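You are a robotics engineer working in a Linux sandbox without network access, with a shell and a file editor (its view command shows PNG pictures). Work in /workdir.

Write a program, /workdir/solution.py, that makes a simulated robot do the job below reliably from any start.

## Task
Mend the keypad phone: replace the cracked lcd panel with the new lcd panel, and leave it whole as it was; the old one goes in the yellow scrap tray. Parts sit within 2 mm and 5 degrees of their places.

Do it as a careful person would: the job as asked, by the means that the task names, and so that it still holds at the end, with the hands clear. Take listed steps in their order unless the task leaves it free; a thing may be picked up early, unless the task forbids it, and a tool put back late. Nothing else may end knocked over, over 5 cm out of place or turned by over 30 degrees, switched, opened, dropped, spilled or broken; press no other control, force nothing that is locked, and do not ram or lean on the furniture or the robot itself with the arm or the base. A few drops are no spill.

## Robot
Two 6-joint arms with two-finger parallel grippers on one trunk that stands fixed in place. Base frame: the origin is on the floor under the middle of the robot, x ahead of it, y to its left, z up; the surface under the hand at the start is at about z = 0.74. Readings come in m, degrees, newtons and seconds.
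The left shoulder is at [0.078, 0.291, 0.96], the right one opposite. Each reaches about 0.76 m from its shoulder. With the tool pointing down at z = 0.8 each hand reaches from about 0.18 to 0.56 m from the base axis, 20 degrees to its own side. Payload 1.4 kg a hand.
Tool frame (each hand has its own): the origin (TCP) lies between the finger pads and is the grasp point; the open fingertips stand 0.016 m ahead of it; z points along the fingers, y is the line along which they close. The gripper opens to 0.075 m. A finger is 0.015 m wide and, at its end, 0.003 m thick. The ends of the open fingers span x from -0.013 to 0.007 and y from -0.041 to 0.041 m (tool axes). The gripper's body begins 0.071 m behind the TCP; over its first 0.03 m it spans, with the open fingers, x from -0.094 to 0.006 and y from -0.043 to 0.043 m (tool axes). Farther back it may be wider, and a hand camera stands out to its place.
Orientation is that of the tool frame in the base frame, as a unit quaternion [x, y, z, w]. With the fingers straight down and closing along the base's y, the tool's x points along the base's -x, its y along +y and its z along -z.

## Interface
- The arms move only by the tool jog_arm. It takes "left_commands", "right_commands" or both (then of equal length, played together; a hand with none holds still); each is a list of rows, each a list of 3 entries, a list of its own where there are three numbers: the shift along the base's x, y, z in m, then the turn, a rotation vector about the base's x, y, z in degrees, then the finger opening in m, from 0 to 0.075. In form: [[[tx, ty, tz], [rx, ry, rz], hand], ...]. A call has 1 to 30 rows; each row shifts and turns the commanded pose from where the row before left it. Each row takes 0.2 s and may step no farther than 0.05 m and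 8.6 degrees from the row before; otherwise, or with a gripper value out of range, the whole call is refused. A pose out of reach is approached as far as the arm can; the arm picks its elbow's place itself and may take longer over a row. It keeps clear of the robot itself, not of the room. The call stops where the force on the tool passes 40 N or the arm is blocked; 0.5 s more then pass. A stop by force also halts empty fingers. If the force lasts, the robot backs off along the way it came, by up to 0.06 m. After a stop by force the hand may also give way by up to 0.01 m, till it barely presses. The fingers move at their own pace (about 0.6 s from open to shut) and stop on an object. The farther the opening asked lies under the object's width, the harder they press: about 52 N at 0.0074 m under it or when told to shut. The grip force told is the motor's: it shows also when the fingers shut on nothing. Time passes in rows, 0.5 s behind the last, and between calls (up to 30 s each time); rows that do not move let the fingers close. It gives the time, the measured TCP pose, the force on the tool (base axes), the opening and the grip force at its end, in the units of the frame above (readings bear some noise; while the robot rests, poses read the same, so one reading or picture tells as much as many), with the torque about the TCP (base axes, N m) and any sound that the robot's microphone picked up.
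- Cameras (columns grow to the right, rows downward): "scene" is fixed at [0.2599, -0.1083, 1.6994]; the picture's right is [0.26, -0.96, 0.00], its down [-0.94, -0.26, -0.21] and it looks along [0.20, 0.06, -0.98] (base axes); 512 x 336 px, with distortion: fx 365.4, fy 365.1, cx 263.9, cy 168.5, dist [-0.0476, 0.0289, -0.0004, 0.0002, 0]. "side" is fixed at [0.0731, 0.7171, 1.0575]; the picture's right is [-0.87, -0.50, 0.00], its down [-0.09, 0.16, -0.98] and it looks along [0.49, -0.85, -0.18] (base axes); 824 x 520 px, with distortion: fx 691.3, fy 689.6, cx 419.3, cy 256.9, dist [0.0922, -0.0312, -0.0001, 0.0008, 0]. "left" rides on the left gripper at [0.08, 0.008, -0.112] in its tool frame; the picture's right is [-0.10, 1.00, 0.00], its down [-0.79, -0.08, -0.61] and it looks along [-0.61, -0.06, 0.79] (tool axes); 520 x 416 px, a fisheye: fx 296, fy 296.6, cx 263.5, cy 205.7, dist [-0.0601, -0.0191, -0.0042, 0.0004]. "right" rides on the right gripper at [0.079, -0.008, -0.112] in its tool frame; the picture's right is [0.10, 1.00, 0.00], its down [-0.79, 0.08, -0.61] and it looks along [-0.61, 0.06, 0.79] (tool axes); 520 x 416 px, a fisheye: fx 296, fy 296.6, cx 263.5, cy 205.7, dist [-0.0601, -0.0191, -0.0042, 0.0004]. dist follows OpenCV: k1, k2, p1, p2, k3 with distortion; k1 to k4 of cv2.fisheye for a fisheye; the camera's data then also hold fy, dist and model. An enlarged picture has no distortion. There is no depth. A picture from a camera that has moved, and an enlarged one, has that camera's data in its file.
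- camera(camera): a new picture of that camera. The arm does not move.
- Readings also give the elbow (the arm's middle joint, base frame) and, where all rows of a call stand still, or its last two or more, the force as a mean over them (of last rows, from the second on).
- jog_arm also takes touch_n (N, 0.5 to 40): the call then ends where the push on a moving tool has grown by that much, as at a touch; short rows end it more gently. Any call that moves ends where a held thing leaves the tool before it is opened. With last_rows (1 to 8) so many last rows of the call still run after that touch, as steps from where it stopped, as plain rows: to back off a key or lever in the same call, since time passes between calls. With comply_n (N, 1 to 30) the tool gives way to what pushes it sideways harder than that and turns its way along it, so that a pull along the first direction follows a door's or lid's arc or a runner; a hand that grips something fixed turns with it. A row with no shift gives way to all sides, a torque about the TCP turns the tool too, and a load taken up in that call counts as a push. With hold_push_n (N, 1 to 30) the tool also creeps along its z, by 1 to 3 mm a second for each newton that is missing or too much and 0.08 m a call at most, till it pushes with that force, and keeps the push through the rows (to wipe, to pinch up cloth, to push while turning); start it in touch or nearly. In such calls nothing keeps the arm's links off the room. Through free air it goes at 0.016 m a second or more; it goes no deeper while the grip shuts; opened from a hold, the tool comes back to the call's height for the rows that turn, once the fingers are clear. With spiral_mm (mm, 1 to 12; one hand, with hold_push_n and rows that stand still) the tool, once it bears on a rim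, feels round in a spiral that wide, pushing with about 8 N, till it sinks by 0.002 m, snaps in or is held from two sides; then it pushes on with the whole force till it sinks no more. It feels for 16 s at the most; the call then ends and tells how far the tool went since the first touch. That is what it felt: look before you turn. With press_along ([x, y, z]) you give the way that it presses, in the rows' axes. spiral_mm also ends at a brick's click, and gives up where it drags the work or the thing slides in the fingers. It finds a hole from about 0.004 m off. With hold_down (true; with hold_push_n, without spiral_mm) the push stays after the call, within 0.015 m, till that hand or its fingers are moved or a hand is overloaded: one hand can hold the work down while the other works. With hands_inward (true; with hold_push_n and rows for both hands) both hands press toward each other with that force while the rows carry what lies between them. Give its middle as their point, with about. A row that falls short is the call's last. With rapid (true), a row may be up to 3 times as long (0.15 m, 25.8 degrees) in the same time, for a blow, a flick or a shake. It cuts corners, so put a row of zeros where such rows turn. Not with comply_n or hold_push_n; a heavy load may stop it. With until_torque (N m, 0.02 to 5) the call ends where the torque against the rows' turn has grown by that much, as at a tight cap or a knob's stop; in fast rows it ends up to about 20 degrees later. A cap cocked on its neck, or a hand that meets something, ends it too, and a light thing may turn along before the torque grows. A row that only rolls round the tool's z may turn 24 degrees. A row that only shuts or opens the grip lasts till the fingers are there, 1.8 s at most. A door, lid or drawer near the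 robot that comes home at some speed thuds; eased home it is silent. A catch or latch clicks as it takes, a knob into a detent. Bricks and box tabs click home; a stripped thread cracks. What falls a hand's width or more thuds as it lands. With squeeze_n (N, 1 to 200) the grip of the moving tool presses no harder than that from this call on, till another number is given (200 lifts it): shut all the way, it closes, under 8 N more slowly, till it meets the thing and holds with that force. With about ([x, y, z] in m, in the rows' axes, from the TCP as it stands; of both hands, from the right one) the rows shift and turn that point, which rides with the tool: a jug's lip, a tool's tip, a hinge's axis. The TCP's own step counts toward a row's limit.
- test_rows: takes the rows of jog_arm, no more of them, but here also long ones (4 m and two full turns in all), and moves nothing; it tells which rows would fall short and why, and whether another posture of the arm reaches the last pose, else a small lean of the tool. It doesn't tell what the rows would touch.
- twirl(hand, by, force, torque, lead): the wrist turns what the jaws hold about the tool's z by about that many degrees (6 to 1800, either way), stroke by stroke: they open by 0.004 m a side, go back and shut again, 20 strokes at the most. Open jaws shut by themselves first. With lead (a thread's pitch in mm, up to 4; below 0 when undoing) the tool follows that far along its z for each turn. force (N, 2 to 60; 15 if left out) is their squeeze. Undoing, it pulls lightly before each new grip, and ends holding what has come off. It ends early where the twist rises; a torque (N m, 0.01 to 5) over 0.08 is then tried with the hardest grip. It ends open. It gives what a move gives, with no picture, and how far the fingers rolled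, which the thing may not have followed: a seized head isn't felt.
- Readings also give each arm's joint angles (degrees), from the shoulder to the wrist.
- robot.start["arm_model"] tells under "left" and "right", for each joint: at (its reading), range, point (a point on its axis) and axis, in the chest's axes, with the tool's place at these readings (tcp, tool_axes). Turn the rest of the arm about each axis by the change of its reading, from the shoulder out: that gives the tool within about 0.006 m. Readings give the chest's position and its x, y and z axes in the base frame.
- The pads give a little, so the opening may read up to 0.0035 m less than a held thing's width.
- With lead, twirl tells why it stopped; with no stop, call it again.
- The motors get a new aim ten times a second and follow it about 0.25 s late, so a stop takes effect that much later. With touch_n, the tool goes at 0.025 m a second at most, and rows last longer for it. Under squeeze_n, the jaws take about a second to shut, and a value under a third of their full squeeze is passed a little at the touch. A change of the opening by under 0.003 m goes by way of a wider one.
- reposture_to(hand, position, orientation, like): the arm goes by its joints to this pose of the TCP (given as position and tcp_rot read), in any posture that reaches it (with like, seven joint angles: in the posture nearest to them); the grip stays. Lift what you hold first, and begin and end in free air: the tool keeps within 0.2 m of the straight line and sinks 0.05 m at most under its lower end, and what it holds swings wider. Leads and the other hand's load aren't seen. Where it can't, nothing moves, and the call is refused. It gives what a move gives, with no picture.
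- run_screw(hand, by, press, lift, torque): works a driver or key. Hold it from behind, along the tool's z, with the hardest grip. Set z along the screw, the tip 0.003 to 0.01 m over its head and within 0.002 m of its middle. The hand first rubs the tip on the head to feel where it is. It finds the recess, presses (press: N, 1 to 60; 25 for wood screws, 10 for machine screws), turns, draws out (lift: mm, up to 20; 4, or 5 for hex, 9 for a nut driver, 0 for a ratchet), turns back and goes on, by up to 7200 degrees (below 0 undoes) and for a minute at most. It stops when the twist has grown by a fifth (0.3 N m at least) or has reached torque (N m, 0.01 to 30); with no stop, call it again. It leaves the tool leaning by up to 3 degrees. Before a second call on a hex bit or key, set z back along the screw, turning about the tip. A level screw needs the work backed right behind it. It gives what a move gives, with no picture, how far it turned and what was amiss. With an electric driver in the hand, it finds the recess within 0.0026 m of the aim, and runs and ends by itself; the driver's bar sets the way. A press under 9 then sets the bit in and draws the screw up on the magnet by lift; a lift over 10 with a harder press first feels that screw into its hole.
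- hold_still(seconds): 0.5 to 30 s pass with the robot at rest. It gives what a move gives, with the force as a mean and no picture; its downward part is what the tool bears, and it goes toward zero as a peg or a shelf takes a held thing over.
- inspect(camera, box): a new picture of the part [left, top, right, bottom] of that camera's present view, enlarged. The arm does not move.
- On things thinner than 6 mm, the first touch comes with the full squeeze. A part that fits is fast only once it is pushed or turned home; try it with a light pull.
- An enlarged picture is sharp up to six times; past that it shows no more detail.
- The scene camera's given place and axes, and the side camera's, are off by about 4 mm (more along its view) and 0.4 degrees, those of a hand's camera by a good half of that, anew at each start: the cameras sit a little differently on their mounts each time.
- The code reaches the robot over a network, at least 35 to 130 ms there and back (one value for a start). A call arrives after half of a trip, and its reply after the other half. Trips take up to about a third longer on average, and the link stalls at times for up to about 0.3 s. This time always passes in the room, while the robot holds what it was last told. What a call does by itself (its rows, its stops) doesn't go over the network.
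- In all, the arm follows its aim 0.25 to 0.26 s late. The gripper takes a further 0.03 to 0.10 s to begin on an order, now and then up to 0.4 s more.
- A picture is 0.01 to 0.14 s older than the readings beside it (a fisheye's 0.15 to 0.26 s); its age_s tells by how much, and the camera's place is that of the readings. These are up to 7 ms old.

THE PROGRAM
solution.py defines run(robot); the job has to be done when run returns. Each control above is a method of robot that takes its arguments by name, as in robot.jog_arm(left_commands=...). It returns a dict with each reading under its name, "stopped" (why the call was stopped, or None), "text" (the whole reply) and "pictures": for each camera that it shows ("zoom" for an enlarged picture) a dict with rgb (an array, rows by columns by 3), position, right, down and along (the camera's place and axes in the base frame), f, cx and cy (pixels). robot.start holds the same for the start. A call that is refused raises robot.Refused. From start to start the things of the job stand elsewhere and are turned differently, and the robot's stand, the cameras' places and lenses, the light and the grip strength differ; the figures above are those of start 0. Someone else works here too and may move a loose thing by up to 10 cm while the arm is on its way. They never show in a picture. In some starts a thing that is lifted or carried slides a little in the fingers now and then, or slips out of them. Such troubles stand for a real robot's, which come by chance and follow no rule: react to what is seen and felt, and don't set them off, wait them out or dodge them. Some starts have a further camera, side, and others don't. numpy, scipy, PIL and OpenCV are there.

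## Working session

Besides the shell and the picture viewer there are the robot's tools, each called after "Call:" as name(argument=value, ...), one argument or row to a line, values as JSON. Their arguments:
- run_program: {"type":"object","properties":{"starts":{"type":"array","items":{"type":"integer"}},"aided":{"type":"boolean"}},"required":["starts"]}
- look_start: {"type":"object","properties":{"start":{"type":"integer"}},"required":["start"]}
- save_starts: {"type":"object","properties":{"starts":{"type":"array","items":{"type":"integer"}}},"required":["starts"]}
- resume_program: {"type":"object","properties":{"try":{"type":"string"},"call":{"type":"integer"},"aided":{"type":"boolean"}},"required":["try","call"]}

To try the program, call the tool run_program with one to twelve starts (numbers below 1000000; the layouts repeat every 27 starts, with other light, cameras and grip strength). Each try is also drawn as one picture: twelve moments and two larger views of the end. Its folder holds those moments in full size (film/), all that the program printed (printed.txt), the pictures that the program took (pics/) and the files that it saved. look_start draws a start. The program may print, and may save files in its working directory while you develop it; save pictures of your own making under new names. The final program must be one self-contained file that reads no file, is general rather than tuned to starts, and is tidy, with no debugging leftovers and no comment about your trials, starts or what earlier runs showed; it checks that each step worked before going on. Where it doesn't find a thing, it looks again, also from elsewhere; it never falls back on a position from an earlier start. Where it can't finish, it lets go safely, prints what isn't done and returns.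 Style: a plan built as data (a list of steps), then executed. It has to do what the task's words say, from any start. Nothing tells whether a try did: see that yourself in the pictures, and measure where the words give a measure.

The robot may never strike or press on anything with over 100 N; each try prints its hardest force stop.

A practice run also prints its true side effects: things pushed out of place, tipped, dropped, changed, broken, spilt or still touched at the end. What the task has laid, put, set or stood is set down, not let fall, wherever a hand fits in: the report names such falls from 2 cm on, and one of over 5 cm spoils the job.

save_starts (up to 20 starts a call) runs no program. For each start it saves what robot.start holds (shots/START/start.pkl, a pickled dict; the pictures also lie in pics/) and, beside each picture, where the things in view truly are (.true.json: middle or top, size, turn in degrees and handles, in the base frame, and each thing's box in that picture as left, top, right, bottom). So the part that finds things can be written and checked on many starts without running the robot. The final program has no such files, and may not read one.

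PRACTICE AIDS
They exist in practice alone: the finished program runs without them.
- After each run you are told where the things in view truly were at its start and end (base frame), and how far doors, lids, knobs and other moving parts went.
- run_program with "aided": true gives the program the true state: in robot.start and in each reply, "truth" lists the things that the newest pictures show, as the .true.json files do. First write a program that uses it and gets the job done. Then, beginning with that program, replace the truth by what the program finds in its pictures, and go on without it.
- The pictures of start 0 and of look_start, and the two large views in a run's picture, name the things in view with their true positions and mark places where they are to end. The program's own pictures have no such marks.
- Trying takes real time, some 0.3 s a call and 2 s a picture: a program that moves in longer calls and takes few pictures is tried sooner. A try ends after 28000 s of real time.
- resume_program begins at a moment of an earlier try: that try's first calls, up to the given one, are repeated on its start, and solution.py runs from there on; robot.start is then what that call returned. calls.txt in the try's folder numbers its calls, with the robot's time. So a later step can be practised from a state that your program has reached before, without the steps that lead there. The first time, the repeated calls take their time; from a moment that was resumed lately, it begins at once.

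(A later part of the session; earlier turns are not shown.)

```bash
cd /workdir && sed -n 1,330p src/g_job.py
```

```text
# ---------------------------------------------------------------- the job

FREE_Z = BENCH_Z + 105
CARRY_Z = BENCH_Z + 48
HEADROOM = 16
WHOLE_PHONE = HOLDER + COVER.shape.at(COVER.seat)
HELD_DOUBT = (0.5, 1, 0.4, 3, 1.5, 1)
SYNC_DOUBT = (10, 10, 10, 0.25, 0.3, 0.3)


def grip_pose(grip, height=0.0):
    """The tip's pose in a part's frame, with the fingers' lowest corner at that height."""
    azimuth, lean, along = (*grip, 0)[:3]
    return pointing((0, along, height + 5.5 * abs(np.sin(np.radians(lean)))), azimuth, lean)


def apart(first, second):
    return np.linalg.norm((first - second)[:2, 3])


def best_of(options, merit, enough):
    """The first option whose merit is enough, or else the best."""
    rated = []
    for option in options:
        rated.append((merit(option), option))
        if rated[-1][0] >= enough:
            break
    return max(rated, key=lambda each: each[0])[1]


def is_new(picture, pose):
    """Whether the panel at that pose bears the green dot, which may be pale with glare."""
    dot, face = (np.median(np.log1p(picture.sample(picture.project(rim.at(pose).points)[None])[0]) @ (-1, 1, 0))
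                 for rim in (circle(0, -10.5, 3, 3), rectangle((-12, 12), (-20, 6), 3)))
    return dot - face > 0.06


def on_bench(pose):
    return shift(z=BENCH_Z - pose[2, 3]) @ level(pose)


def tumbled(part, pose):
    """Poses round the given one, turned, tipped and raised, in which a fallen part may lie."""
    tips = [spin(*angles) for angles in ((0, 0), (0, 12), (0, -12), (0, 28), (0, -28), (10, 0), (-10, 0))]
    return [guess @ shift(z=-part.corners(tip)[:, 2].min()) @ tip for guess in about(on_bench(pose), (0, -8, 8, -16, 16), (0, 9, 19, 29)) for tip in tips]


@dataclass
class Load:
    arm: Arm
    part: Part
    grip: tuple
    held: np.ndarray  # the part's pose in the tip's frame

    @property
    def pose(self):
        return self.arm.tip @ self.held

    def tip_for(self, pose):
        return pose @ inverse(self.held)


class Job:
    def __init__(self, robot):
        self.robot = robot
        self.arms = [Arm(robot, side) for side in ("left", "right")]
        self.scene = Picture(robot.start["pictures"]["scene"])
        self.poses, self.parked, self.fast = {}, set(), set()
        self.astray = {}  # the parts that fell or that the fingers missed, and about where
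        self.bare = self.strange = None  # the cells where the bench is free, and those where something may stand tall
        self.misses = []  # (thing, pose) where a close look did not show it
        self.load = None

    # ------------------------------------------------------------ moving about

    def heights(self, but=None):
        """How high things stand over the bench, cell by cell."""
        heights = np.where(self.strange, 70.0, 6.0 * ~self.bare)
        for thing, pose in self.poses.items():
            heights[under(thing.corners(pose, 6 if isinstance(thing, Part) else 12))] = 0
        for thing, pose in self.poses.items():
            for box in thing.shape.boxes if thing is not but else ():
                points = carry(pose, corners(*box))
                heights = np.maximum(heights, under(points) * (points[:, 2].max() - BENCH_Z))
        return heights

    def travel(self, arm, goal):
        """Takes the hand to goal: high up when it is empty, and no higher than it must with a load."""
        for other in self.arms:
            if other is not arm:
                self.park(other)
        self.parked.discard(arm.side)
        if not self.load:
            return arm.go(arm.raised(arm.tip, FREE_Z), arm.raised(goal, FREE_Z), arm.raised(goal, 0), pace=35)
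        poses, heights, lifts = [arm.tip, *(pose for pose, _ in arm.way(arm.tip, arm.joints, goal, 12))], self.heights(), []
        for pose in poses:
            reach = self.load.part.corners(pose @ self.load.held, (22, 16))
            lowest = min(self.load.part.corners(pose @ self.load.held)[:, 2].min(), pose[2, 3])
            lifts.append(min(heights[under(reach)].max(initial=0) + HEADROOM, 48) + BENCH_Z - lowest + pose[2, 3])
        arm.go(*(arm.raised(shift(z=max(lifts[max(i - 1, 0):i + 2]) - pose[2, 3]) @ pose, 0) for i, pose in enumerate(poses)), arm.raised(goal, 0), pace=14)

    def park(self, arm):
        """Takes the hand out of the scene camera's view of the bench."""
        if arm.side not in self.parked:
            side = np.sign(arm.shoulder[1])
            arm.go(arm.raised(arm.tip, FREE_Z), pointing(arm.shoulder * (1, 1, 0) + (135, 160 * side, BENCH_Z + 200), 180 + 45 * side, 0), pace=40)
            self.parked.add(arm.side)

    def look_out(self, arm, place):
        """Brings the hand to where its camera has a clear view of that place."""
        toward = arm.bearing(place) + 180
        self.travel(arm, pointing((*place[:2], BENCH_Z + 130) + turn((0, 0, toward)) @ (80, 0, 0), toward, -20))

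    # ------------------------------------------------------------ looking

    def scene_zoom(self, points, margin=0):
        return Picture(self.robot.inspect(camera="scene", box=self.scene.box_round(points, margin))["pictures"]["zoom"])

    def outlooks(self):
        """Views of the bench, first the scene camera's and then the hands': (pictures, what hides, how to enlarge)."""
        for arm in self.arms:
            self.park(arm)
        yield [self.scene_zoom(corners((280, y, BENCH_Z), (720, y + 340, BENCH_Z))) for y in (-260, 80)], (), self.scene_zoom
        for arm, (ahead, inward) in itertools.product(self.arms, ((480, 200), (330, 280), (330, 50), (520, 0))):
            self.look_out(arm, arm.shoulder + (ahead, -inward * np.sign(arm.shoulder[1]), 0))
            yield [arm.look()], arm.blocks(), arm.look

    def search(self, *things):
        """Finds things anywhere on the bench."""
        things = [thing for thing in things if thing not in self.poses]
        for pictures, blocks, enlarge in self.outlooks() if things else ():
            if not blocks:
                colours = TopView(pictures).colours
                self.bare = cv2.medianBlur(colours["bench"].astype(np.uint8), 7) > 0
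                self.strange = cv2.medianBlur((colours["bench"] | colours["dark"] | colours["pale"]).astype(np.uint8), 7) == 0
            for thing in things:
                view = TopView(pictures, thing.size[2], blocks)
                own = [patch for patch in thing.pattern if patch[1][0] <= thing.size[0] / 2]
                spots = view.spots(own, self.astray[thing]) if thing in self.astray else []
                self.pick_out(thing, spots + view.spots(thing.pattern), enlarge, blocks)
            things = [thing for thing in things if thing not in self.poses]
            if not things:
                return
        if things:
            self.poses.update({thing: self.seat_of(thing) for thing in things if isinstance(thing, Part) and PHONE in self.poses})
            raise Trouble("did not find the " + ", the ".join(thing.name for thing in things))

    def pick_out(self, thing, spots, enlarge, blocks):
        """Of the spots where its colours show, takes the one that has the thing's outline too."""
        misses = [pose for missed, pose in self.misses if missed is thing]
        best = 0.7 - 0.03 * len(misses)
        for score, pose in spots:
            if score < 0.4 or best > 0.82:
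                continue
            trace("search", thing.name, score, pose[:3, 3], heading(pose))
            if thing is not TRAY:
                picture = enlarge(thing.corners(pose), 10)
                shape, doubt = (WHOLE_PHONE, (30, 30, 0.1, 0.05, 0.05, 15)) if thing is PHONE else (thing.shape, (30, 30, 15, 10, 10, 15))
                fit = locate(picture, shape, about(pose, (0, -6, 6, -13, 13, -20, 20)), 14, blocks, doubt, keep=6)
                snap("found", picture, fit=fit.pose, guess=pose, **({} if thing is PHONE else dict(part=thing.name)))
                trace("  outline", fit.share, fit.pose[:3, 3], heading(fit.pose), tilt(fit.pose))
                score, pose = (score + fit.share) / 2, level(fit.pose)
                if pose[2, 3] < BENCH_Z + 16:
                    sight = picture.pose[:3, 3] - pose[:3, 3]
                    pose = shift(*sight * (BENCH_Z - pose[2, 3]) / sight[2]) @ pose
                score *= thing not in PANELS or is_new(picture, fit.pose) == (thing is NEW_PANEL)
            score -= 0.1 * sum(apart(pose, miss) < 15 for miss in misses)
            if score > best:
                best, self.poses[thing] = score, pose

    def seat_of(self, part):
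        return self.poses[PHONE] @ part.seat

    def at_phone(self, part):
        return isinstance(part, Part) and part in self.poses and apart(self.poses[part], self.seat_of(part)) < 15

    def blocks(self, arm):
        """What hides the bench from the hand's camera."""
        return arm.blocks() + (self.load.part.shape.blocks(self.load.pose) if self.load else [])

    def look_at_phone(self, arm, span, shape=None):
        """A picture of the phone, by which the arm's readings are corrected."""
        holder = self.poses[PHONE]
        picture = arm.look(PHONE.corners(holder), 1.3 * span)
        inside = [part for part in PARTS if self.at_phone(part)]
        shape = shape or (HOLDER if set(inside) - set(PANELS) else HOLDER + OPEN_FRONT)
        shape = shape.behind(part.shape.at(shift(*carry(inverse(holder), self.poses[part][:3, 3]))) for part in inside)
        fit = locate(picture, shape, [holder], span, self.blocks(arm), LOOSE if span > 20 else SYNC_DOUBT)
        if fit.share < 0.8:
            bent = [arm.tip @ inverse(arm.actual(arm.joints + WRIST * angle)[0]) @ holder for angle in (0, -4, 4, -8, 8)]
            wide = locate(picture, shape, [guess for pose in bent for guess in about(pose, (0, -4, 4), (0, -8, 8))], 35, self.blocks(arm), keep=12, enough=0.8)
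            trace("  wide", fit.share, fit.count, wide.share, wide.count)
            fit = max(fit, wide, key=lambda each: each.count)
        tip = arm.tip
        snap("phone", picture, tip=tip, width=arm.width, fit=fit.pose)
        if fit.share < 0.6:
            raise Trouble(f"the {arm.side} hand's camera does not make out the holder")
        arm.is_really_at(holder @ inverse(fit.pose) @ tip)
        trace("  sync", arm.side, fit.share, fit.count, gap(arm.tip, tip))
        picture.pose = arm.tip @ arm.mount
        return picture

    def see(self, arm, part, span=6):
        """Measures a thing that lies about where it is thought to be."""
        pose = self.poses[part]
        if self.at_phone(part):
            picture = self.look_at_phone(arm, span)
            if part.size[1] < 60:
                picture = arm.look(part.corners(pose), 20)
            fit = max((refit(picture, part.shape, guess, self.blocks(arm), (3, 3, 1, 2, 1, 3), 8) for guess in (self.seat_of(part), pose)),
                      key=lambda each: each.share)
        elif part is TRAY:
            picture = arm.look(part.corners(pose), 2 * span)
            fit = cover_patch(picture, "yellow", part.shape.outline.points, pose, span)
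        else:
            picture = arm.look(part.corners(pose), 2 * span)
            guesses = about(pose, (0, -7, 7), (0, 7)) if span > 8 else [pose]
            fit = locate(picture, part.shape, guesses, span, self.blocks(arm), (30, 30, 8, 5, 5, 15), keep=6)
        if part is not TRAY and fit.share < 0.72:
            trace("  poor", fit.share, fit.pose[:3, 3])
            wide = arm.look(part.corners(pose, 30))
            found = locate(wide, part.shape, tumbled(part, pose), 30, self.blocks(arm), keep=16)
            snap("wide", wide, tip=arm.tip, width=arm.width, fit=found.pose, part=part.name, guess=pose)
            trace("  wide", found.share, found.count, found.pose[:3, 3])
            if found.share > fit.share:
                picture, fit = wide, found
        snap("see", picture, tip=arm.tip, width=arm.width, fit=fit.pose, part=part.name, guess=pose)
        trace("  see", part.name, fit.share, fit.count, "moved", gap(fit.pose, pose), "at", fit.pose[:3, 3], "tilt", tilt(fit.pose), "seat", gap(fit.pose, self.seat_of(part)) if self.at_phone(part) else "")
        mistaken = part in PANELS and not self.at_phone(part) and is_new(picture, fit.pose) != (part is NEW_PANEL)
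        if fit.share < (0.85 if part is TRAY else 0.68) or mistaken:
            self.misses.append((part, self.poses.pop(part)))
            raise Trouble(f"the {part.name} is not where it was")
        self.poses[part] = fit.pose

    def see_load(self):
        """Measures how the part sits in the fingers."""
        arm, part, pose = self.load.arm, self.load.part, self.load.pose
        if arm.width < part.width(self.load.grip) - 5:
            raise Trouble(f"the {part.name} has left the fingers")
        picture = arm.look(part.corners(pose), 16)
        fit = refit(picture, part.shape, pose, arm.blocks(), HELD_DOUBT, 12)
        snap("load", picture, tip=arm.tip, width=arm.width, fit=fit.pose, part=part.name, guess=pose)
        trace("  load", part.name, fit.share, fit.count, "w", arm.width, "moved", gap(fit.pose, pose), "held", gap(inverse(fit.pose) @ arm.tip, grip_pose((270, 0))))
        if fit.share < 0.55:
            raise Trouble(f"the {part.name} does not sit right in the fingers")
        self.load.held = inverse(arm.tip) @ fit.pose

    # ------------------------------------------------------------ choosing hand, grip and place

    def free_spot(self, part, wish):
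        """The pose nearest to wish, and turned like it, where the bench has room for the part and the fingers."""
        taken = ~self.bare
        for thing, pose in self.poses.items():
            if thing is not part:
                taken = taken | under(thing.corners(pose))
        middle = np.array(taken.shape) // 2
        kernel = under(part.corners(frame(GRID[tuple(middle)], wish[:3, :3]), (22, 12)))
        kernel = kernel[middle[0] - 50:middle[0] + 51, middle[1] - 50:middle[1] + 51].astype(np.float32)
        clash = kernel.sum() - cv2.filter2D((~taken).astype(np.float32), -1, kernel, borderType=cv2.BORDER_CONSTANT)
        return frame(GRID.reshape(-1, 3)[(np.linalg.norm(GRID - wish[:3, 3], axis=2) + 3 * clash).argmin()], wish[:3, :3])

    @staticmethod
    def facing(arm, place, grip):
        """The level pose at place in which that grip leaves the wrist unrolled."""
        return frame(place, turn((0, 0, arm.bearing(place) + 180 - grip[0])))

    @property
    def between_arms(self):
        middle = (self.arms[0].shoulder + self.arms[1].shoulder) * (0.5, 0.5, 0) + (290, 0, BENCH_Z)
        return middle + np.array([(0, 0, 0), (45, -50, 0), (45, 50, 0), (0, -90, 0), (0, 90, 0)])

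    def aside(self, part, arm, grip):
        """Where to lay a part down: the big ones side by side next to the holder, the one that comes off last the nearest."""
        holder, heights = self.poses[PHONE], self.heights(part)
        wishes = [self.facing(arm, place, grip) for place in self.between_arms]
        if part not in PANELS:
            inward = (self.arms[0].shoulder - holder[:3, 3]) * (1, 1, 0)
            across = 80 + 72 * (BOARD, HOUSING, COVER).index(part)
            spot = self.free_spot(part, shift(*inward * across / max(abs(inward @ holder[:3, 0]), 300)) @ holder)
            wishes.insert(0, spot @ spin(z=min(0, self.arms[0].bearing(spot[:3, 3]) - self.arms[0].bearing(holder[:3, 3]))))
        return best_of((self.free_spot(part, wish) for wish in wishes), lambda spot: self.room(arm, spot @ grip_pose(grip), heights), -1)

    def in_tray(self, arm, grip):
        tray = self.poses[TRAY]
        toward = carry(inverse(tray), arm.shoulder) * (1, 1, 0)
        place = carry(tray, toward / np.linalg.norm(toward) * (7, 15, 0) + (0, 0, TRAY_FLOOR))
        for lean in (0, 6, 12):
            axis = turn((0, 0, arm.bearing(place))) @ (0, -lean, 0)
            goal = moved(self.facing(arm, place, grip), np.r_[0, 0, 23 * np.sin(np.radians(lean)), axis])
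            if arm.posture(goal @ grip_pose(grip, 30))[1] > 8:
                break
        return goal

    @staticmethod
    def room(arm, tip, heights):
        """How well the arm manages that pose: the joints' margin up to 2, less if the camera comes near the trunk or something on the bench."""
        camera = carry(tip, arm.mount[:3, 3])
        margin = min(arm.posture(shift(z=20) @ tip)[1], (camera[0] - arm.shoulder[0] - 140) / 4, 2)
        near = (np.linalg.norm(GRID[..., :2] - camera[:2], axis=2) < 50) & (BENCH_Z + heights + 25 > camera[2])
        return margin - min(0.02 * near.sum(), 6)

    @staticmethod
    def clash(tip, shut, opening, heights):
        """How deep the fingers at that pose would go into things while they close from opening to shut."""
        hull = carry(tip, finger_hull(shut, opening))
        return max(0, (BENCH_Z + heights[cells_of(hull)] - hull[:, 2])[heights[cells_of(hull)] > 0].max(initial=0) - 2)

    def hold(self, part):
        """How to come to a part where it lies now."""
        if part in self.astray:
            return replace(part.loose, spare=7)
        return part.in_phone if self.at_phone(part) else part.loose

    def crowding(self, part, pose, grip, heights, spare):
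        return self.clash(pose @ grip_pose(grip), part.width(grip), part.width(grip) + spare, heights)

    def best_way(self, part, pose, grips, goal_of):
        """(merit, arm, grip) for a move of the part from pose; the merit is below zero where it strains the arm."""
        ways, heights = [], self.heights(part)
        hold = self.hold(part) if part in self.astray else part.in_phone if apart(pose, self.seat_of(part)) < 15 else part.loose
        for arm, (rank, grip) in itertools.product(self.arms, enumerate(grips)):
            margin = self.room(arm, pose @ grip_pose(grip), heights)
            if margin > -12:
                margin = min(margin, self.room(arm, goal_of(arm, grip) @ grip_pose(grip), heights))
                margin -= 0 if hold is part.in_phone else min(0.8 * self.crowding(part, pose, grip, heights, hold.spare), 8)
            ways.append((margin - 0.05 * rank, arm, grip))
        return max(ways, key=lambda way: way[0])

    def fetch(self, part, goal_of, for_phone=False):
        """Takes the part with a hand and a grip that reach goal_of(arm, grip), if need be by way of a place between the arms."""
```

```bash
cd /workdir && sed -n 330,660p src/g_job.py
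```

```text
        """Takes the part with a hand and a grip that reach goal_of(arm, grip), if need be by way of a place between the arms."""
        self.search(part)
        grips = part.grips if for_phone else part.loose_grips + part.grips
        first_grips = part.grips if self.at_phone(part) else part.loose_grips + part.grips
        merit, arm, grip = self.best_way(part, self.poses[part], [grip for grip in grips if grip in first_grips], goal_of)
        trace("direct", merit, arm.side, grip)

        def relays():
            for place, azimuth in itertools.product(self.between_arms[:3], (180, 210, 150, 240, 120)):
                stop = self.free_spot(part, frame(place, turn((0, 0, azimuth - part.grips[0][0]))))
                yield stop, self.best_way(part, self.poses[part], first_grips, lambda *_: stop), self.best_way(part, stop, grips, goal_of)

        if merit < -1.5:
            stop, first, second = best_of(relays(), lambda relay: min(relay[1][0], relay[2][0]), 0)
            trace("relay", first[0], second[0], stop[:3, 3], heading(stop), first[1].side, first[2], second[1].side, second[2])
            if min(first[0], second[0]) > merit + 1:
                self.pick(part, *first[1:])
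                self.set_down(stop)
                merit, arm, grip = second
        if merit < -12:
            raise Trouble(f"no hand can take the {part.name} where it has to go")
        self.pick(part, arm, grip)

    # ------------------------------------------------------------ handling

    def pick(self, part, arm, grip):
        trace("PICK", part.name, arm.side, grip, "n", self.robot.n)
        hold, width = self.hold(part), part.width(grip)
        arm.opening = width + hold.spare
        self.travel(arm, shift(z=40) @ self.poses[part] @ grip_pose(grip, hold.height))
        self.see(arm, part, 16 if self.at_phone(part) else 25)
        edges = carry(self.poses[part] @ grip_pose((grip[0], 0, *grip[2:])), [(0, -width / 2, 0), (0, width / 2, 0)])
        if hold is not part.in_phone and edges[:, 2].min() > BENCH_Z + 4:
            hold = replace(hold, height=-0.3, lands=False)
        in_part = grip_pose(grip, hold.height)
        if self.room(arm, self.poses[part] @ in_part, self.heights(part)) < -14:
            raise Trouble(f"the {part.name} lies badly for that grip")
        hover = 5 if hold is part.in_phone else max(5, part.size[2] + 1)
        arm.go(shift(z=hover + 12) @ self.poses[part] @ in_part, pace=10)
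        within = np.array((2.0, min(1.3, hold.spare / 5), 1.0, 0.8, 1.5, 1.3))
        for look in range(4):
            goal = arm.over(self.poses[part] @ in_part, hover if hold.lands or not look else 0)
            if look and (np.abs(arm.off(goal)[0]) < 1.3 * within).all():
                break
            arm.settle(goal, within if look else 2 * within)
            trace("  lined", arm.off(goal)[0], "n", self.robot.n)
            self.see(arm, part)
        if hold.lands:
            arm.land(hover, 5)
        arm.grip(0, squeeze_n=part.squeeze)
        trace("  grip", arm.width, "n", self.robot.n, gap(self.poses[part] @ in_part, arm.tip))
        if not -2 < arm.width + part.give - width < 1.1:
            self.astray[part] = self.poses[part]
            raise Trouble(f"the fingers missed the {part.name}")
        held = inverse(arm.tip) @ self.poses.pop(part)
        held[1:3, 3] = 0, inverse(in_part)[2, 3] if hold.lands else held[2, 3]
        self.load, arm.heard = Load(arm, part, grip, held), ""
        self.fast.discard(part)
        self.astray.pop(part, None)
        arm.rise(20)
        self.see_load()

    def let_go(self, spare):
        arm = self.load.arm
        self.poses[self.load.part], self.load = self.load.pose, None
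        arm.grip(arm.width + spare, 2)
        arm.rise(30, 6)

    def set_down(self, pose):
        arm, part = self.load.arm, self.load.part
        trace("SET DOWN", part.name, pose[:3, 3], "n", self.robot.n)
        self.travel(arm, arm.over(self.load.tip_for(pose), 22))
        self.see_load()
        goal = self.load.tip_for(pose)
        arm.settle(arm.over(goal, 8), (4, 4, 2.5, 1.5, 1.5, 4))
        if apart(arm.tip, goal) > 25:
            raise Trouble(f"the {arm.side} hand does not get to where the {part.name} is to lie")
        arm.land(arm.tip[2, 3] - goal[2, 3], beyond=20)
        arm.bear()
        self.let_go(10)
        self.poses[part] = on_bench(self.poses[part])

    def misplacement(self, part, pose):
        """How far a part's corners lie beside its seat, and how high each of them lies over it."""
        errors = part.corners(inverse(self.poses[PHONE]) @ pose) - part.corners(part.seat)
        trace("  home?", errors[::2].ravel())
        return np.abs(errors[:, :2]).max(), errors[:, 2]

    def seated(self, part):
        """Whether a look shows the part down in its seat."""
        if not self.at_phone(part):
            return False
        _, arm, grip = self.best_way(part, self.seat_of(part), part.grips, lambda *_: self.seat_of(part))
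        view = shift(z=30) @ self.seat_of(part) @ grip_pose(grip)
        if np.linalg.norm(gap(view, arm.tip)) > 20:
            self.travel(arm, view)
        self.see(arm, part, 12)
        return self.is_down(part)

    def is_down(self, part):
        beside, heights = self.misplacement(part, self.poses[part])
        return max(beside, heights.max()) < (2.0 if part in self.fast else 1.3)

    def has_caught(self, arm, part):
        """Whether the part's catches were heard to take."""
        if arm.heard.rfind("snap") > arm.heard.rfind("pop"):
            self.fast.add(part)
        return part in self.fast

    def bring_home(self):
        """One try at putting the held part into its seat."""
        arm, part = self.load.arm, self.load.part
        touch = self.seat_of(part) @ part.lead
        within = np.array((0.6, 0.6, 1.0, 0.6, 0.6, 0.4))
        self.see_load()
        held = self.load.held
        for _ in range(6):
            self.look_at_phone(arm, 6)
            goal = arm.over(touch @ inverse(held), 3)
            trace("  seat", gap(arm.tip @ held, self.seat_of(part)))
            if (np.abs(arm.off(goal, held[:3, 3])[0]) < 1.3 * within).all():
                break
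            arm.settle(goal, within, held[:3, 3], tries=7)
            trace("  lined", arm.off(goal, held[:3, 3])[0], "n", self.robot.n)
        arm.land(3, 2)
        arm.bear([(*self.poses[PHONE][:3, :3] @ push[:3], push[3]) for push in part.pushes])
        if self.has_caught(arm, part):
            return True
        unloaded = arm.errors
        try:
            self.see_load()
            self.look_at_phone(arm, 6)
            beside, heights = self.misplacement(part, self.load.pose)
        finally:
            arm.assume(unloaded)
        return beside < part.play and heights.mean() < 1.3

    # ------------------------------------------------------------ after a mishap

    def free_hands(self):
        """What is still held is set down on the bench, and the hands come up."""
        if any(arm.stopped for arm in self.arms):
            for arm in self.arms:
                arm.regain()
        if self.load:
            arm, part = self.load.arm, self.load.part
            self.astray[part] = self.load.pose
            arm.grip(0)
            if arm.width > part.width(self.load.grip) - 5:
                arm.rise(12)
                self.set_down(self.aside(part, arm, self.load.grip))
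            self.load = None
        for arm in self.arms:
            if arm.side not in self.parked:
                arm.grip(min(max(arm.width + 8, 40), 75))
                arm.go(arm.raised(arm.tip, CARRY_Z), pace=8)

    def shove(self, part):
        """Pushes a part that the fingers cannot get round along the bench; a push off its middle makes it veer."""
        pose, heights, plans = on_bench(self.poses[part]), self.heights(part), []
        for side, veer in itertools.product((0, 90, 180, 270), (0, -1, 1)):
            behind = spin(z=side) @ shift(-part.width((side + 90, 0)) / 2 - 13, -0.28 * veer * part.width((side, 0)))
            end = pose @ spin(z=side) @ shift(42, 12 * veer) @ spin(z=10 * veer - side)
            way = (pose @ spin(z=side + 10 * veer))[:3, 0]
            rammed = np.minimum(heights, 16)[under(part.corners(end, 3)) & ~under(part.corners(pose, 3))].mean()
            crowding = min(self.crowding(part, end, grip, heights, 7) for grip in part.loose_grips[:4])
            clutter = np.minimum(heights, 16)[under(part.corners(end, 10))].mean()
            for arm, roll in itertools.product(self.arms, (0, -90, 90)):
                start = behind @ grip_pose((roll, 0))
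                merit = self.room(arm, pose @ start, heights) - self.clash(pose @ start, 0, 4, heights)
                plans.append((merit - 3 * rammed - 0.5 * min(crowding, 8) - 2 * clutter, arm, start, way, end))
        merit, arm, start, way, self.astray[part] = max(plans, key=lambda plan: plan[0])
        trace("SHOVE", part.name, merit, arm.side, start[:3, 3], heading(start), way, "n", self.robot.n)
        arm.opening = 30
        self.travel(arm, shift(z=40) @ pose @ start)
        self.see(arm, part, 16)
        start, arm.opening = on_bench(self.poses.pop(part)) @ start, 2
        arm.go(shift(z=20) @ start, pace=10)
        arm.settle(arm.over(start, 12), (2, 2, 3, 2, 2, 5))
        arm.land(12, 1.5, beyond=12)
        arm.go(shift(z=-4) @ arm.tip, shift(*way * 60 - (0, 0, 4)) @ arm.tip, pace=4)
        arm.go(shift(*(0, 0, 15) - way * 10) @ arm.tip, pace=4)

    def tidy(self, part):
        """Sees to it that a part lies in its seat, or flat on the bench with room for the fingers."""
        def best_way():
            return self.best_way(part, self.poses[part], part.grips + part.loose_grips, lambda *_: self.poses[part])

        for _ in range(4):
            self.search(part)
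            if part is OLD_PANEL and self.scrapped(part):
                return
            _, arm, grip = best_way()
            arm.opening = 75
            self.travel(arm, shift(z=45) @ level(self.poses[part]) @ grip_pose(grip))
            self.see(arm, part, 20)
            pose, (merit, arm, grip) = self.poses[part], best_way()
            crowding, later = (self.crowding(part, pose, grip, self.heights(part), hold.spare) for hold in (self.hold(part), part.loose))
            flat = tilt(pose) < 4 and pose[2, 3] < BENCH_Z + 4
            trace("TIDY", part.name, carry(inverse(self.poses[PHONE]), pose[:3, 3]), turn_of(pose), "merit", merit, arm.side, grip, "crowding", crowding, "n", self.robot.n)
            if self.at_phone(part) and self.is_down(part) or flat and later < 1 and grip in part.grips + ANY_WAY:
                return
            if crowding < 1 or part.corners(pose)[:, 2].min() > BENCH_Z + 9:
                self.pick(part, arm, grip)
                return self.set_down(self.aside(part, arm, grip))
            self.shove(part)
        self.search(part)

    def recover(self):
        self.free_hands()
        for part in PARTS:
            if part in self.astray:
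                self.tidy(part)
                self.astray.pop(part, None)

    # ------------------------------------------------------------ the plan's steps

    def prepare(self):
        for arm in self.arms:
            self.park(arm)
            if not arm.find_fingers():
                raise Trouble(f"the {arm.side} hand's camera does not make out the fingers")
        self.search(PHONE, TRAY, NEW_PANEL)
        for part in (COVER, HOUSING, BOARD, OLD_PANEL):
            self.poses[part] = self.seat_of(part)
        for arm in self.arms[::-1]:
            self.look_out(arm, self.poses[PHONE][:3, 3])
            self.look_at_phone(arm, 30, WHOLE_PHONE)

    def set_aside(self, part):
        self.search(part)
        if self.at_phone(part):
            self.fetch(part, lambda arm, grip: self.aside(part, arm, grip))
            arm = self.load.arm
            self.set_down(self.aside(part, arm, self.load.grip))
            self.see(arm, part, 12)

    def scrap(self, part):
        self.search(TRAY, part)
        if not self.scrapped(part):
            self.fetch(part, self.in_tray)
            arm, grip = self.load.arm, self.load.grip
            self.travel(arm, shift(z=CARRY_Z - BENCH_Z) @ self.load.tip_for(self.in_tray(arm, grip)))
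            self.see(arm, TRAY, 20)
            self.set_down(self.in_tray(arm, grip))
            del self.poses[TRAY], self.poses[part]
            self.search(TRAY, part)
        if not self.scrapped(part):
            raise Trouble(f"the {part.name} does not lie in the tray")

    def scrapped(self, part):
        return (np.abs(carry(inverse(self.poses[TRAY]), self.poses[part][:3, 3])[:2]) < (29, 39)).all()

    def fit(self, part):
        self.search(part)
        if self.seated(part):
            return
        seat = self.seat_of(part)
        self.fetch(part, lambda *_: seat, for_phone=True)
        arm = self.load.arm
        if carry(inverse(self.load.pose), arm.tip[:3, 3])[2] < min(part.in_phone.height, 0) - 1:
            raise Trouble(f"the {part.name} sits too deep in the fingers")
        trace("FIT", part.name, "n", self.robot.n)
        self.travel(arm, shift(z=20) @ self.load.tip_for(seat))
        for _ in range(4):
            if self.bring_home():
                break
            arm.go(shift(z=10) @ arm.tip, pace=3)
        else:
            raise Trouble(f"the {part.name} does not go into its seat")
        self.let_go(6 if part is NEW_PANEL else 14)
        self.poses[part] = seat
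        if not self.seated(part):
            raise Trouble(f"the {part.name} is not down in its seat")

    def snap_on(self, part):
        """Fits a part with catches; if they were not heard to take, presses on it with the shut fingers."""
        self.fit(part)
        if part in self.fast:
            return
        _, arm, grip = self.best_way(part, self.seat_of(part), part.grips, lambda *_: self.seat_of(part))
        goal = self.seat_of(part) @ grip_pose(grip, part.size[2])
        arm.grip(4, 4)
        arm.settle(arm.over(goal, 5), (3, 3, 1.5, 2, 2, 5))
        arm.land(5)
        arm.bear(PRESS)
        self.has_caught(arm, part)
        arm.opening = 60
        arm.go(shift(z=10) @ arm.tip, shift(z=20) @ goal, pace=4)
        if not self.seated(part):
            raise Trouble(f"the {part.name} does not stay shut")

    def finish(self):
        for arm in self.arms:
            self.park(arm)


PLAN = (("find the phone, the scrap tray and the new panel", Job.prepare),
        ("take off the cover", Job.set_aside, COVER),
        ("take off the rear housing", Job.set_aside, HOUSING),
        ("take out the board", Job.set_aside, BOARD),
        ("put the cracked panel in the scrap tray", Job.scrap, OLD_PANEL),
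        ("fit the new panel", Job.fit, NEW_PANEL),
        ("put the board back", Job.fit, BOARD),
        ("snap the rear housing on", Job.snap_on, HOUSING),
        ("snap the cover on", Job.snap_on, COVER),
        ("draw the hands clear", Job.finish))
TRIES = 7


def carry_out(job, title, action, *things):
    for attempt in range(TRIES):
        try:
            if attempt:
                job.recover()
            action(job, *things)
            return True
        except (Trouble, job.robot.Refused) as trouble:
            print(f"{title}: {trouble}")
            trace("TROUBLE", title, trouble, "n", job.robot.n)
    return False
```

```bash
cd /workdir && cat src/b_vision.py src/c_shapes.py
```

```text
# ---------------------------------------------------------------- pictures

class Picture:
    def __init__(self, data, pose=None):
        self.rgb = np.asarray(data["rgb"], np.float32)
        self.size = np.array(self.rgb.shape[1::-1])
        self.focal = np.array([data["f"], data.get("fy", data["f"])])
        self.centre = np.array([data["cx"], data["cy"]])
        self.lens, self.dist = data.get("model"), data.get("dist")
        axes = squared(np.array([data["right"], data["down"], data["along"]]).T)
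        self.pose = frame(np.array(data["position"]) * 1000, axes) if pose is None else pose

    def pixels(self, seen):
        """Pixels of points given in the camera's frame."""
        flat = seen[:, :2] / np.maximum(seen[:, 2:], 1e-3)
        if self.lens == "fisheye":
            radius = np.hypot(seen[:, 0], seen[:, 1]) + 1e-9
            angle = np.arctan2(radius, seen[:, 2])
            bent = angle * np.polyval([*self.dist[::-1], 1], angle ** 2)
            flat = seen[:, :2] * (bent / radius)[:, None]
        elif self.lens:
            k1, k2, _, _, k3 = self.dist
            flat = flat * np.polyval([k3, k2, k1, 1], np.minimum((flat ** 2).sum(1), 1.5))[:, None]
        return flat * self.focal + self.centre

    def project(self, points):
        return self.pixels(carry(inverse(self.pose), points))

    def holds(self, pixels, margin=3):
        return ((pixels > margin) & (pixels < self.size - 1 - margin)).all(1)

    def sample(self, pixels):
        pixels = pixels.astype(np.float32)
        return cv2.remap(self.rgb, pixels[..., 0], pixels[..., 1], cv2.INTER_LINEAR, borderMode=cv2.BORDER_REPLICATE)

    def box_round(self, points, margin, least=0):
        pixels = self.project(points)
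        margin = max(margin, (least - np.ptp(pixels, axis=0).max()) / 2)
        low = np.clip(pixels.min(0) - margin, 0, self.size - 30)
        high = np.clip(pixels.max(0) + margin, low + 30, self.size)
        return [int(v) for v in (*low, *high)]


class Outline:
    """Points on a thing's edges, each with the edge's direction and its outward side."""

    def __init__(self, points, along, outward, slack):
        self.points, self.along, self.outward = (np.array(v, float) for v in (points, along, outward))
        self.slack = np.broadcast_to(slack, len(self.points))

    def __add__(self, other):
        return Outline(*(np.concatenate([a, b]) for a, b in zip(vars(self).values(), vars(other).values())))

    def only(self, chosen):
        return Outline(*(v[chosen] for v in vars(self).values()))

    def at(self, pose):
        axes = pose[:3, :3].T
        return Outline(carry(pose, self.points), self.along @ axes, self.outward @ axes, self.slack)


def flat_outline(points, outward, z, slack):
    outward = np.c_[np.array(outward, float), np.zeros(len(points))]
    return Outline(np.c_[np.array(points, float), np.full(len(points), z)], np.cross((0, 0, 1), outward), outward, slack)


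def rectangle(xs, ys, z, radius=0.0, pitch=4.0, sides="nsew", slack=0.1):
    """The rim of a level face. slack tells how far the wall under it may face the camera."""
    points, outward = [], []
    inset = max(radius, 0.7)
    for side, normal, edge, span in (("s", (0, -1), ys[0], xs), ("n", (0, 1), ys[1], xs),
                                     ("w", (-1, 0), xs[0], ys), ("e", (1, 0), xs[1], ys)):
        if side in sides:
            count = max(2, round((span[1] - span[0] - 2 * inset) / pitch))
            for t in np.linspace(span[0] + inset, span[1] - inset, 2 * count + 1)[1::2]:
                points.append((t, edge) if side in "ns" else (edge, t))
                outward.append(normal)
    for i, j in itertools.product((0, 1), repeat=2):
        if radius > 2 and "we"[i] in sides and "sn"[j] in sides:
            sign = np.array([2 * i - 1, 2 * j - 1])
            for angle in np.radians((15, 45, 75)):
                normal = sign * (np.cos(angle), np.sin(angle))
                points.append((xs[i], ys[j]) + radius * (normal - sign))
                outward.append(normal)
    return flat_outline(points, outward, z, slack)


def foot(xs, ys, z, radius=0.0, pitch=4.0):
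    """The lower rim of upright walls, which shows only where they face the camera."""
    rim = rectangle(xs, ys, z, radius, pitch)
    return Outline(rim.points, rim.along, -rim.outward, -0.1)


def ellipse(x, y, z, a, b, count=12):
    angles = np.arange(count) * 2 * np.pi / count
    round_ = np.c_[np.cos(angles), np.sin(angles)]
    normals = round_ / (a, b)
    return flat_outline((x, y) + round_ * (a, b), normals / np.linalg.norm(normals, axis=1)[:, None], z, 1.0)


def circle(x, y, z, radius, count=12):
    return ellipse(x, y, z, radius, radius, count)


def screened(eye, points, blocks):
    """Which points lie behind one of the blocks (pose, low corner, high corner) as seen from eye."""
    hidden = np.zeros(len(points), bool)
    for pose, low, high in blocks:
        start = carry(inverse(pose), points)
        way = carry(inverse(pose), eye) - start + 1e-9
        near, far = (low - start) / way, (high - start) / way
        enter, leave = np.minimum(near, far).max(1), np.maximum(near, far).min(1)
        hidden |= (enter < leave) & (enter > 0.002) & (enter < 1)
    return hidden


def find_edges(picture, pixels, normals, reach):
    """How far along each normal the likeliest colour edge lies, and how strong it is."""
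    steps = np.arange(-reach - 2, reach + 2.01, 0.25)
    line = pixels[:, None] + normals[:, None] * steps[None, :, None]
    across = normals[:, None, ::-1] * (-1.5, 1.5)
    profile = sum(picture.sample(line + k * across) for k in (-1, 0, 1)) / 3
    slope = 4 * np.linalg.norm(gaussian_filter1d(profile, 2.5, axis=1, order=1), axis=2)
    peak = np.zeros(slope.shape, bool)
    peak[:, 8:-8] = (slope[:, 8:-8] >= slope[:, 7:-9]) & (slope[:, 8:-8] > slope[:, 9:-7])
    best = np.clip((peak * np.sqrt(slope) * np.exp(-0.5 * (steps / reach) ** 2)).argmax(1), 1, len(steps) - 2)
    rows = np.arange(len(pixels))
    before, at, after = (slope[rows, best + k] for k in (-1, 0, 1))
    between = np.clip(0.5 * (before - after) / np.minimum(before - 2 * at + after, -1e-6), -1, 1)
    return steps[best] + 0.25 * between, at * peak[rows, best]


class Shape:
    """An outline and the boxes (low corner, high corner) of the same thing that can hide parts of it."""

    def __init__(self, outline, boxes=()):
        self.outline, self.boxes = outline, list(boxes)

    def __add__(self, other):
        return Shape(self.outline + other.outline, self.boxes + other.boxes)

    def behind(self, others):
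        return Shape(self.outline, self.boxes + [box for other in others for box in other.boxes])

    def at(self, pose):
        """The shape after a shift."""
        return Shape(self.outline.at(pose), [carry(pose, box) for box in self.boxes])

    def blocks(self, pose):
        return [(pose, low, high) for low, high in self.boxes]

    def seen(self, picture, pose, blocks):
        """The outline's points that show in the picture, their pixels and the edges' normals there."""
        placed, eye = self.outline.at(pose), picture.pose[:3, 3]
        sight = eye - placed.points
        facing = (sight * placed.outward).sum(1) / np.linalg.norm(sight, axis=1)
        pixels = picture.project(placed.points)
        shown = (facing < placed.slack) & picture.holds(pixels) & ~screened(eye, placed.points, [*blocks, *self.blocks(pose)])
        tangents = picture.project(placed.points + 0.05 * placed.along) - pixels
        normals = tangents[:, ::-1] * (1, -1) / (np.linalg.norm(tangents, axis=1)[:, None] + 1e-9)
        return self.outline.points[shown], pixels[shown], normals[shown]


class Fit:
    """A pose, the share and count of outline points that lie on edges, and the pose's uncertainty."""

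    def __init__(self, pose, share=0.0, count=0, spread=np.full(6, 99.0)):
        self.pose, self.share, self.count, self.spread = pose, share, count, spread


LOOSE = (30, 30, 30, 15, 15, 15)


def track(picture, shape, pose, reaches=(12, 8, 5, 3, 2, 2), blocks=(), doubt=LOOSE, prior=None):
    """Fits a shape to the picture's edges, starting from pose. doubt is how far it may be from prior."""
    prior = pose if prior is None else prior
    view = inverse(picture.pose)
    firmness = 0.5 / np.array(doubt, float)
    for reach in reaches:
        points, pixels, normals = shape.seen(picture, pose, blocks)
        if len(points) < 8:
            return Fit(pose)
        offsets, strength = find_edges(picture, pixels, normals, reach)
        edges = pixels + normals * offsets[:, None]

        def misfit(trial):
            return ((picture.pixels(carry(view @ trial, points)) - edges) * normals).sum(1)

        errors = misfit(pose)
        slopes = np.array([(misfit(pose @ nudged(0.01 * axis)) - errors) / 0.01 for axis in np.eye(6)]).T
        away = inverse(prior) @ pose
        away = np.r_[away[:3, 3], turn_of(away)]
        step = np.zeros(6)
        for scale in np.geomspace(reach, max(0.3, reach / 6), 6):
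            weights = (strength > 3) / (1 + ((errors + slopes @ step) / scale) ** 2)
            normal = slopes.T @ (slopes * weights[:, None]) + np.diag(firmness ** 2)
            step = -np.linalg.solve(normal, slopes.T @ (weights * errors) + firmness ** 2 * away)
        pose = pose @ nudged(step)
    good = (np.abs(misfit(pose)) < 0.7) & (strength > 3)
    return Fit(pose, good.mean(), good.sum(), 0.5 * np.sqrt(np.diag(np.linalg.inv(normal))))


def edge_field(picture, blur):
    """For each pixel, the cosine and sine of twice the edge normal's angle, scaled by how clear the edge is."""
    image = cv2.GaussianBlur(picture.rgb, (0, 0), 1.0)
    gx, gy = (cv2.Sobel(image, -1, *order, scale=1 / 8) for order in ((1, 0), (0, 1)))
    xx, yy, xy = ((a * b).sum(2) for a, b in ((gx, gx), (gy, gy), (gx, gy)))
    return cv2.GaussianBlur(np.dstack([xx - yy, 2 * xy]) / (xx + yy + 25)[..., None], (0, 0), blur)


def sweep(picture, shape, poses, span, blocks=(), keep=4):
    """The level shifts of the poses, up to span, that lay the outline best on the picture's edges."""
    scale = picture.focal[0] / np.linalg.norm(poses[0][:3, 3] - picture.pose[:3, 3])
    pitch = max(3 / scale, span / 20)
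    field = edge_field(picture, 0.7 * pitch * scale)
    steps = np.arange(-round(span / pitch), round(span / pitch) + 1) * pitch
    shifts = np.array([(x, y, 0) for x in steps for y in steps])
    found = []
    for pose in poses:
        points, _, normals = shape.seen(picture, pose, blocks)
        if len(points) < 8:
            continue
        pixels = picture.project((carry(pose, points) + shifts[:, None]).reshape(-1, 3)).reshape(len(shifts), -1, 2)
        values = cv2.remap(field, *np.moveaxis(pixels.astype(np.float32), 2, 0), cv2.INTER_LINEAR)
        doubled = np.c_[normals[:, 0] ** 2 - normals[:, 1] ** 2, 2 * normals[:, 0] * normals[:, 1]]
        scores = (values * doubled).sum(2).mean(1).reshape(len(steps), -1).astype(np.float32)
        peaks = np.flatnonzero(scores >= cv2.dilate(scores, np.ones((3, 3))))
        found += [(scores.flat[peak], shift(*shifts[peak]) @ pose) for peak in peaks]
    return [pose for _, pose in sorted(found, key=lambda item: -item[0])[:keep]]


def about(pose, turns=(0,), lifts=(0,)):
    return [shift(z=lift) @ pose @ spin(z=angle) for angle in turns for lift in lifts]


def locate(picture, shape, guesses, span, blocks=(), doubt=LOOSE, keep=4, enough=0.85):
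    """The best fit of a shape within span of one of the guessed poses."""
    best = Fit(guesses[0])
    for guess, reaches in itertools.product(sweep(picture, shape, guesses, span, blocks, keep), ((5, 3), (12, 8, 5, 3))):
        fit = track(picture, shape, guess, reaches + (3, 2, 2), blocks, doubt)
        if fit.count > best.count:
            best = fit
        if best.share > enough:
            break
    return best


def refit(picture, shape, pose, blocks, doubt, span):
    """The fit of a shape that should be very near pose, but may have slid within span."""
    fit = max((track(picture, shape, pose, reaches + (3, 3, 2, 2), blocks, doubt) for reaches in ((5,), (12, 8, 5))), key=lambda each: each.share)
    if fit.share > 0.8:
        return fit
    wide = locate(picture, shape, about(pose, (0, -5, 5), (0, -3)), span, blocks, 4 * np.array(doubt), keep=6)
    return max(fit, wide, key=lambda each: each.share)


# ---------------------------------------------------------------- shapes (mm)
# The holder's frame stands on the bench under the middle of the phone: x across it, y toward the keypad end.

HOLDER = Shape(rectangle((-33.55, 33.55), (-87.55, 87.55), 8, 5.8, 5, slack=0.5)
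               + rectangle((-13, 13), (-70, -58), 25.9, pitch=2.5, sides="swe")
               + rectangle((-13, 13), (58, 70), 25.9, pitch=2.5, sides="nwe")
               + circle(-25, -78, 9.8, 4) + circle(25, -78, 9.8, 4) + circle(-25, 78, 9.8, 4) + circle(25, 78, 9.8, 4),
               [((-24.3, -57.3, 23), (24.3, 57.3, 26.5)), ((-12.8, -69.8, 9), (12.8, 69.8, 25.5)), ((-7, -88, 12), (7, -70, 28)),
                ((-33, -87, 0), (33, 87, 7.5))])
OPEN_FRONT = Shape(rectangle((-17.97, 17.97), (4.16, 46.16), 27.95, slack=0.2) + rectangle((-24, 24), (-57, 57), 26.4, 7.3, slack=0.05))

# A loose thing's frame lies in the middle of its underside.
COVER_SHAPE = Shape(rectangle((-24, 24), (-57, 57), 5.55, 7.3) + circle(0, -18.78, 5.55, 4.7, 16)
                    + rectangle((-7, 7), (-42.9, -32.65), 5.55, pitch=1.8, sides="ns", slack=1)
                    + rectangle((-17, 17), (-56.5, 0), 5.55, sides="s", slack=1), [((-24, -57, 0), (24, 57, 5.4))])
HOUSING_SHAPE = Shape(rectangle((-24, 24), (-57, 57), 7.2, 7.3) + rectangle((-21.7, 21.7), (-55, -7.4), 11.2, 5.2, sides="nwe")
                      + circle(0, -18.95, 11.2, 2.96) + rectangle((-17.05, 17.05), (-1.9, 46.2), 11, pitch=3, slack=1)
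                      + rectangle((-18.7, 18.7), (46.3, 55.3), 10.1, pitch=3, sides="n"),
                      [((-23.8, -56.8, 0), (23.8, 56.8, 7)), ((-21.5, -54.8, 6), (21.5, -7.7, 10.9)), ((-16.8, -8, 6), (16.8, 54, 10))])
BOARD_SHAPE = Shape(rectangle((-21.2, 21.2), (-54.4, 54.4), 1, 4.5, slack=0.3)
                    + rectangle((-14.05, 11.9), (-4.7, 10.15), 2, pitch=2.5, slack=0.3)
                    + rectangle((-17.05, 16.8), (14.3, 44.1), 2, pitch=3, slack=0.3) + ellipse(0, -38, 5.2, 8.05, 5.55, 20),
                    [((-21.2, -54.4, -0.2), (21.2, 54.4, 0.8))])
PANEL_SHAPE = Shape(rectangle((-17.52, 17.52), (-23, 23), 3.1, pitch=2.5) + foot((-17.5, 17.5), (-23, 23), 0, pitch=4)
                    + rectangle((-17.52, 17.52), (-23, 23), 3.1, pitch=4, sides="s", slack=1)
                    + rectangle((-10, 10), (11, 23), 3.2, pitch=2, sides="swe", slack=1), [((-17.5, -23, 0), (17.5, 23, 3))])
GREEN_DOT = Shape(circle(0, -10.57, 3.2, 6, 28))
TRAY_SHAPE = Shape(rectangle((-45, 45), (-55, 55), 24, 10, 50) + rectangle((-45, 45), (-55, 55), 0, 10, 50),
                   [((-45, -55, 0), (45, 55, 4)), ((-45, -55, 0), (-38, 55, 24)), ((38, -55, 0), (45, 55, 24)),
                    ((-45, -55, 0), (45, -48, 24)), ((-45, 48, 0), (45, 55, 24))])

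# A finger's outline as its hand's camera sees it: (tool x, distance outside the opening, tool z), from the tool's end.
FINGER_LINES = (((4.0, 0.18, 0), (-3.0, 0.18, 0), 4), ((-7.7, 0.18, -3.25), (-16.7, 0.15, -13.5), 8),
                ((6.35, 3.15, -3.15), (6.25, 7.2, -26), 10), ((6.4, 8.7, -30.9), (6.5, 12.9, -41.1), 8),
                ((6.1, 1.2, -0.2), (6.1, 2.0, -0.2), 3))
TCP_TO_TIP = shift(z=16)


def finger_shape(opening):
    points, along = [], []
    for side, (start, end, count) in itertools.product((-1, 1), FINGER_LINES):
        start, end = (np.array([x, side * (opening / 2 + out), z]) for x, out, z in (start, end))
        points += list(np.linspace(start, end, count))
        along += [(end - start) / np.linalg.norm(end - start)] * count
    return Shape(Outline(points, along, np.zeros((len(points), 3)), 1.0))


def finger_hull(shut, opening):
    """Points on the fingers' skin while they close from opening to shut."""
    return np.array([(x, side * y, z) for z, back, thick in ((0, -3, 2), (-4, -8, 3), (-13, -17, 5), (-26, -27, 7), (-41, -42, 13))
                     for x in np.linspace(back, 6, 6) for y in np.linspace(shut / 2 + 3, opening / 2 + thick, 4) for side in (-1, 1)])


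def hand_blocks(tip, opening):
    """Boxes round the fingers and the gripper's body."""
    blocks = [(tip, (-110, -60, -130), (9, 60, -72))]
    for side, (back, thick, low, high) in itertools.product(
            (-1, 1), ((-12, 5, -7, 1), (-21, 7, -17, -7), (-33, 10, -30, -17), (-55, 16, -45, -30), (-95, 26, -75, -45))):
        ys = sorted((side * (opening / 2 - 0.7), side * (opening / 2 + thick)))
        blocks.append((tip, (back, ys[0], low), (7.5, ys[1], high)))
    return blocks
```

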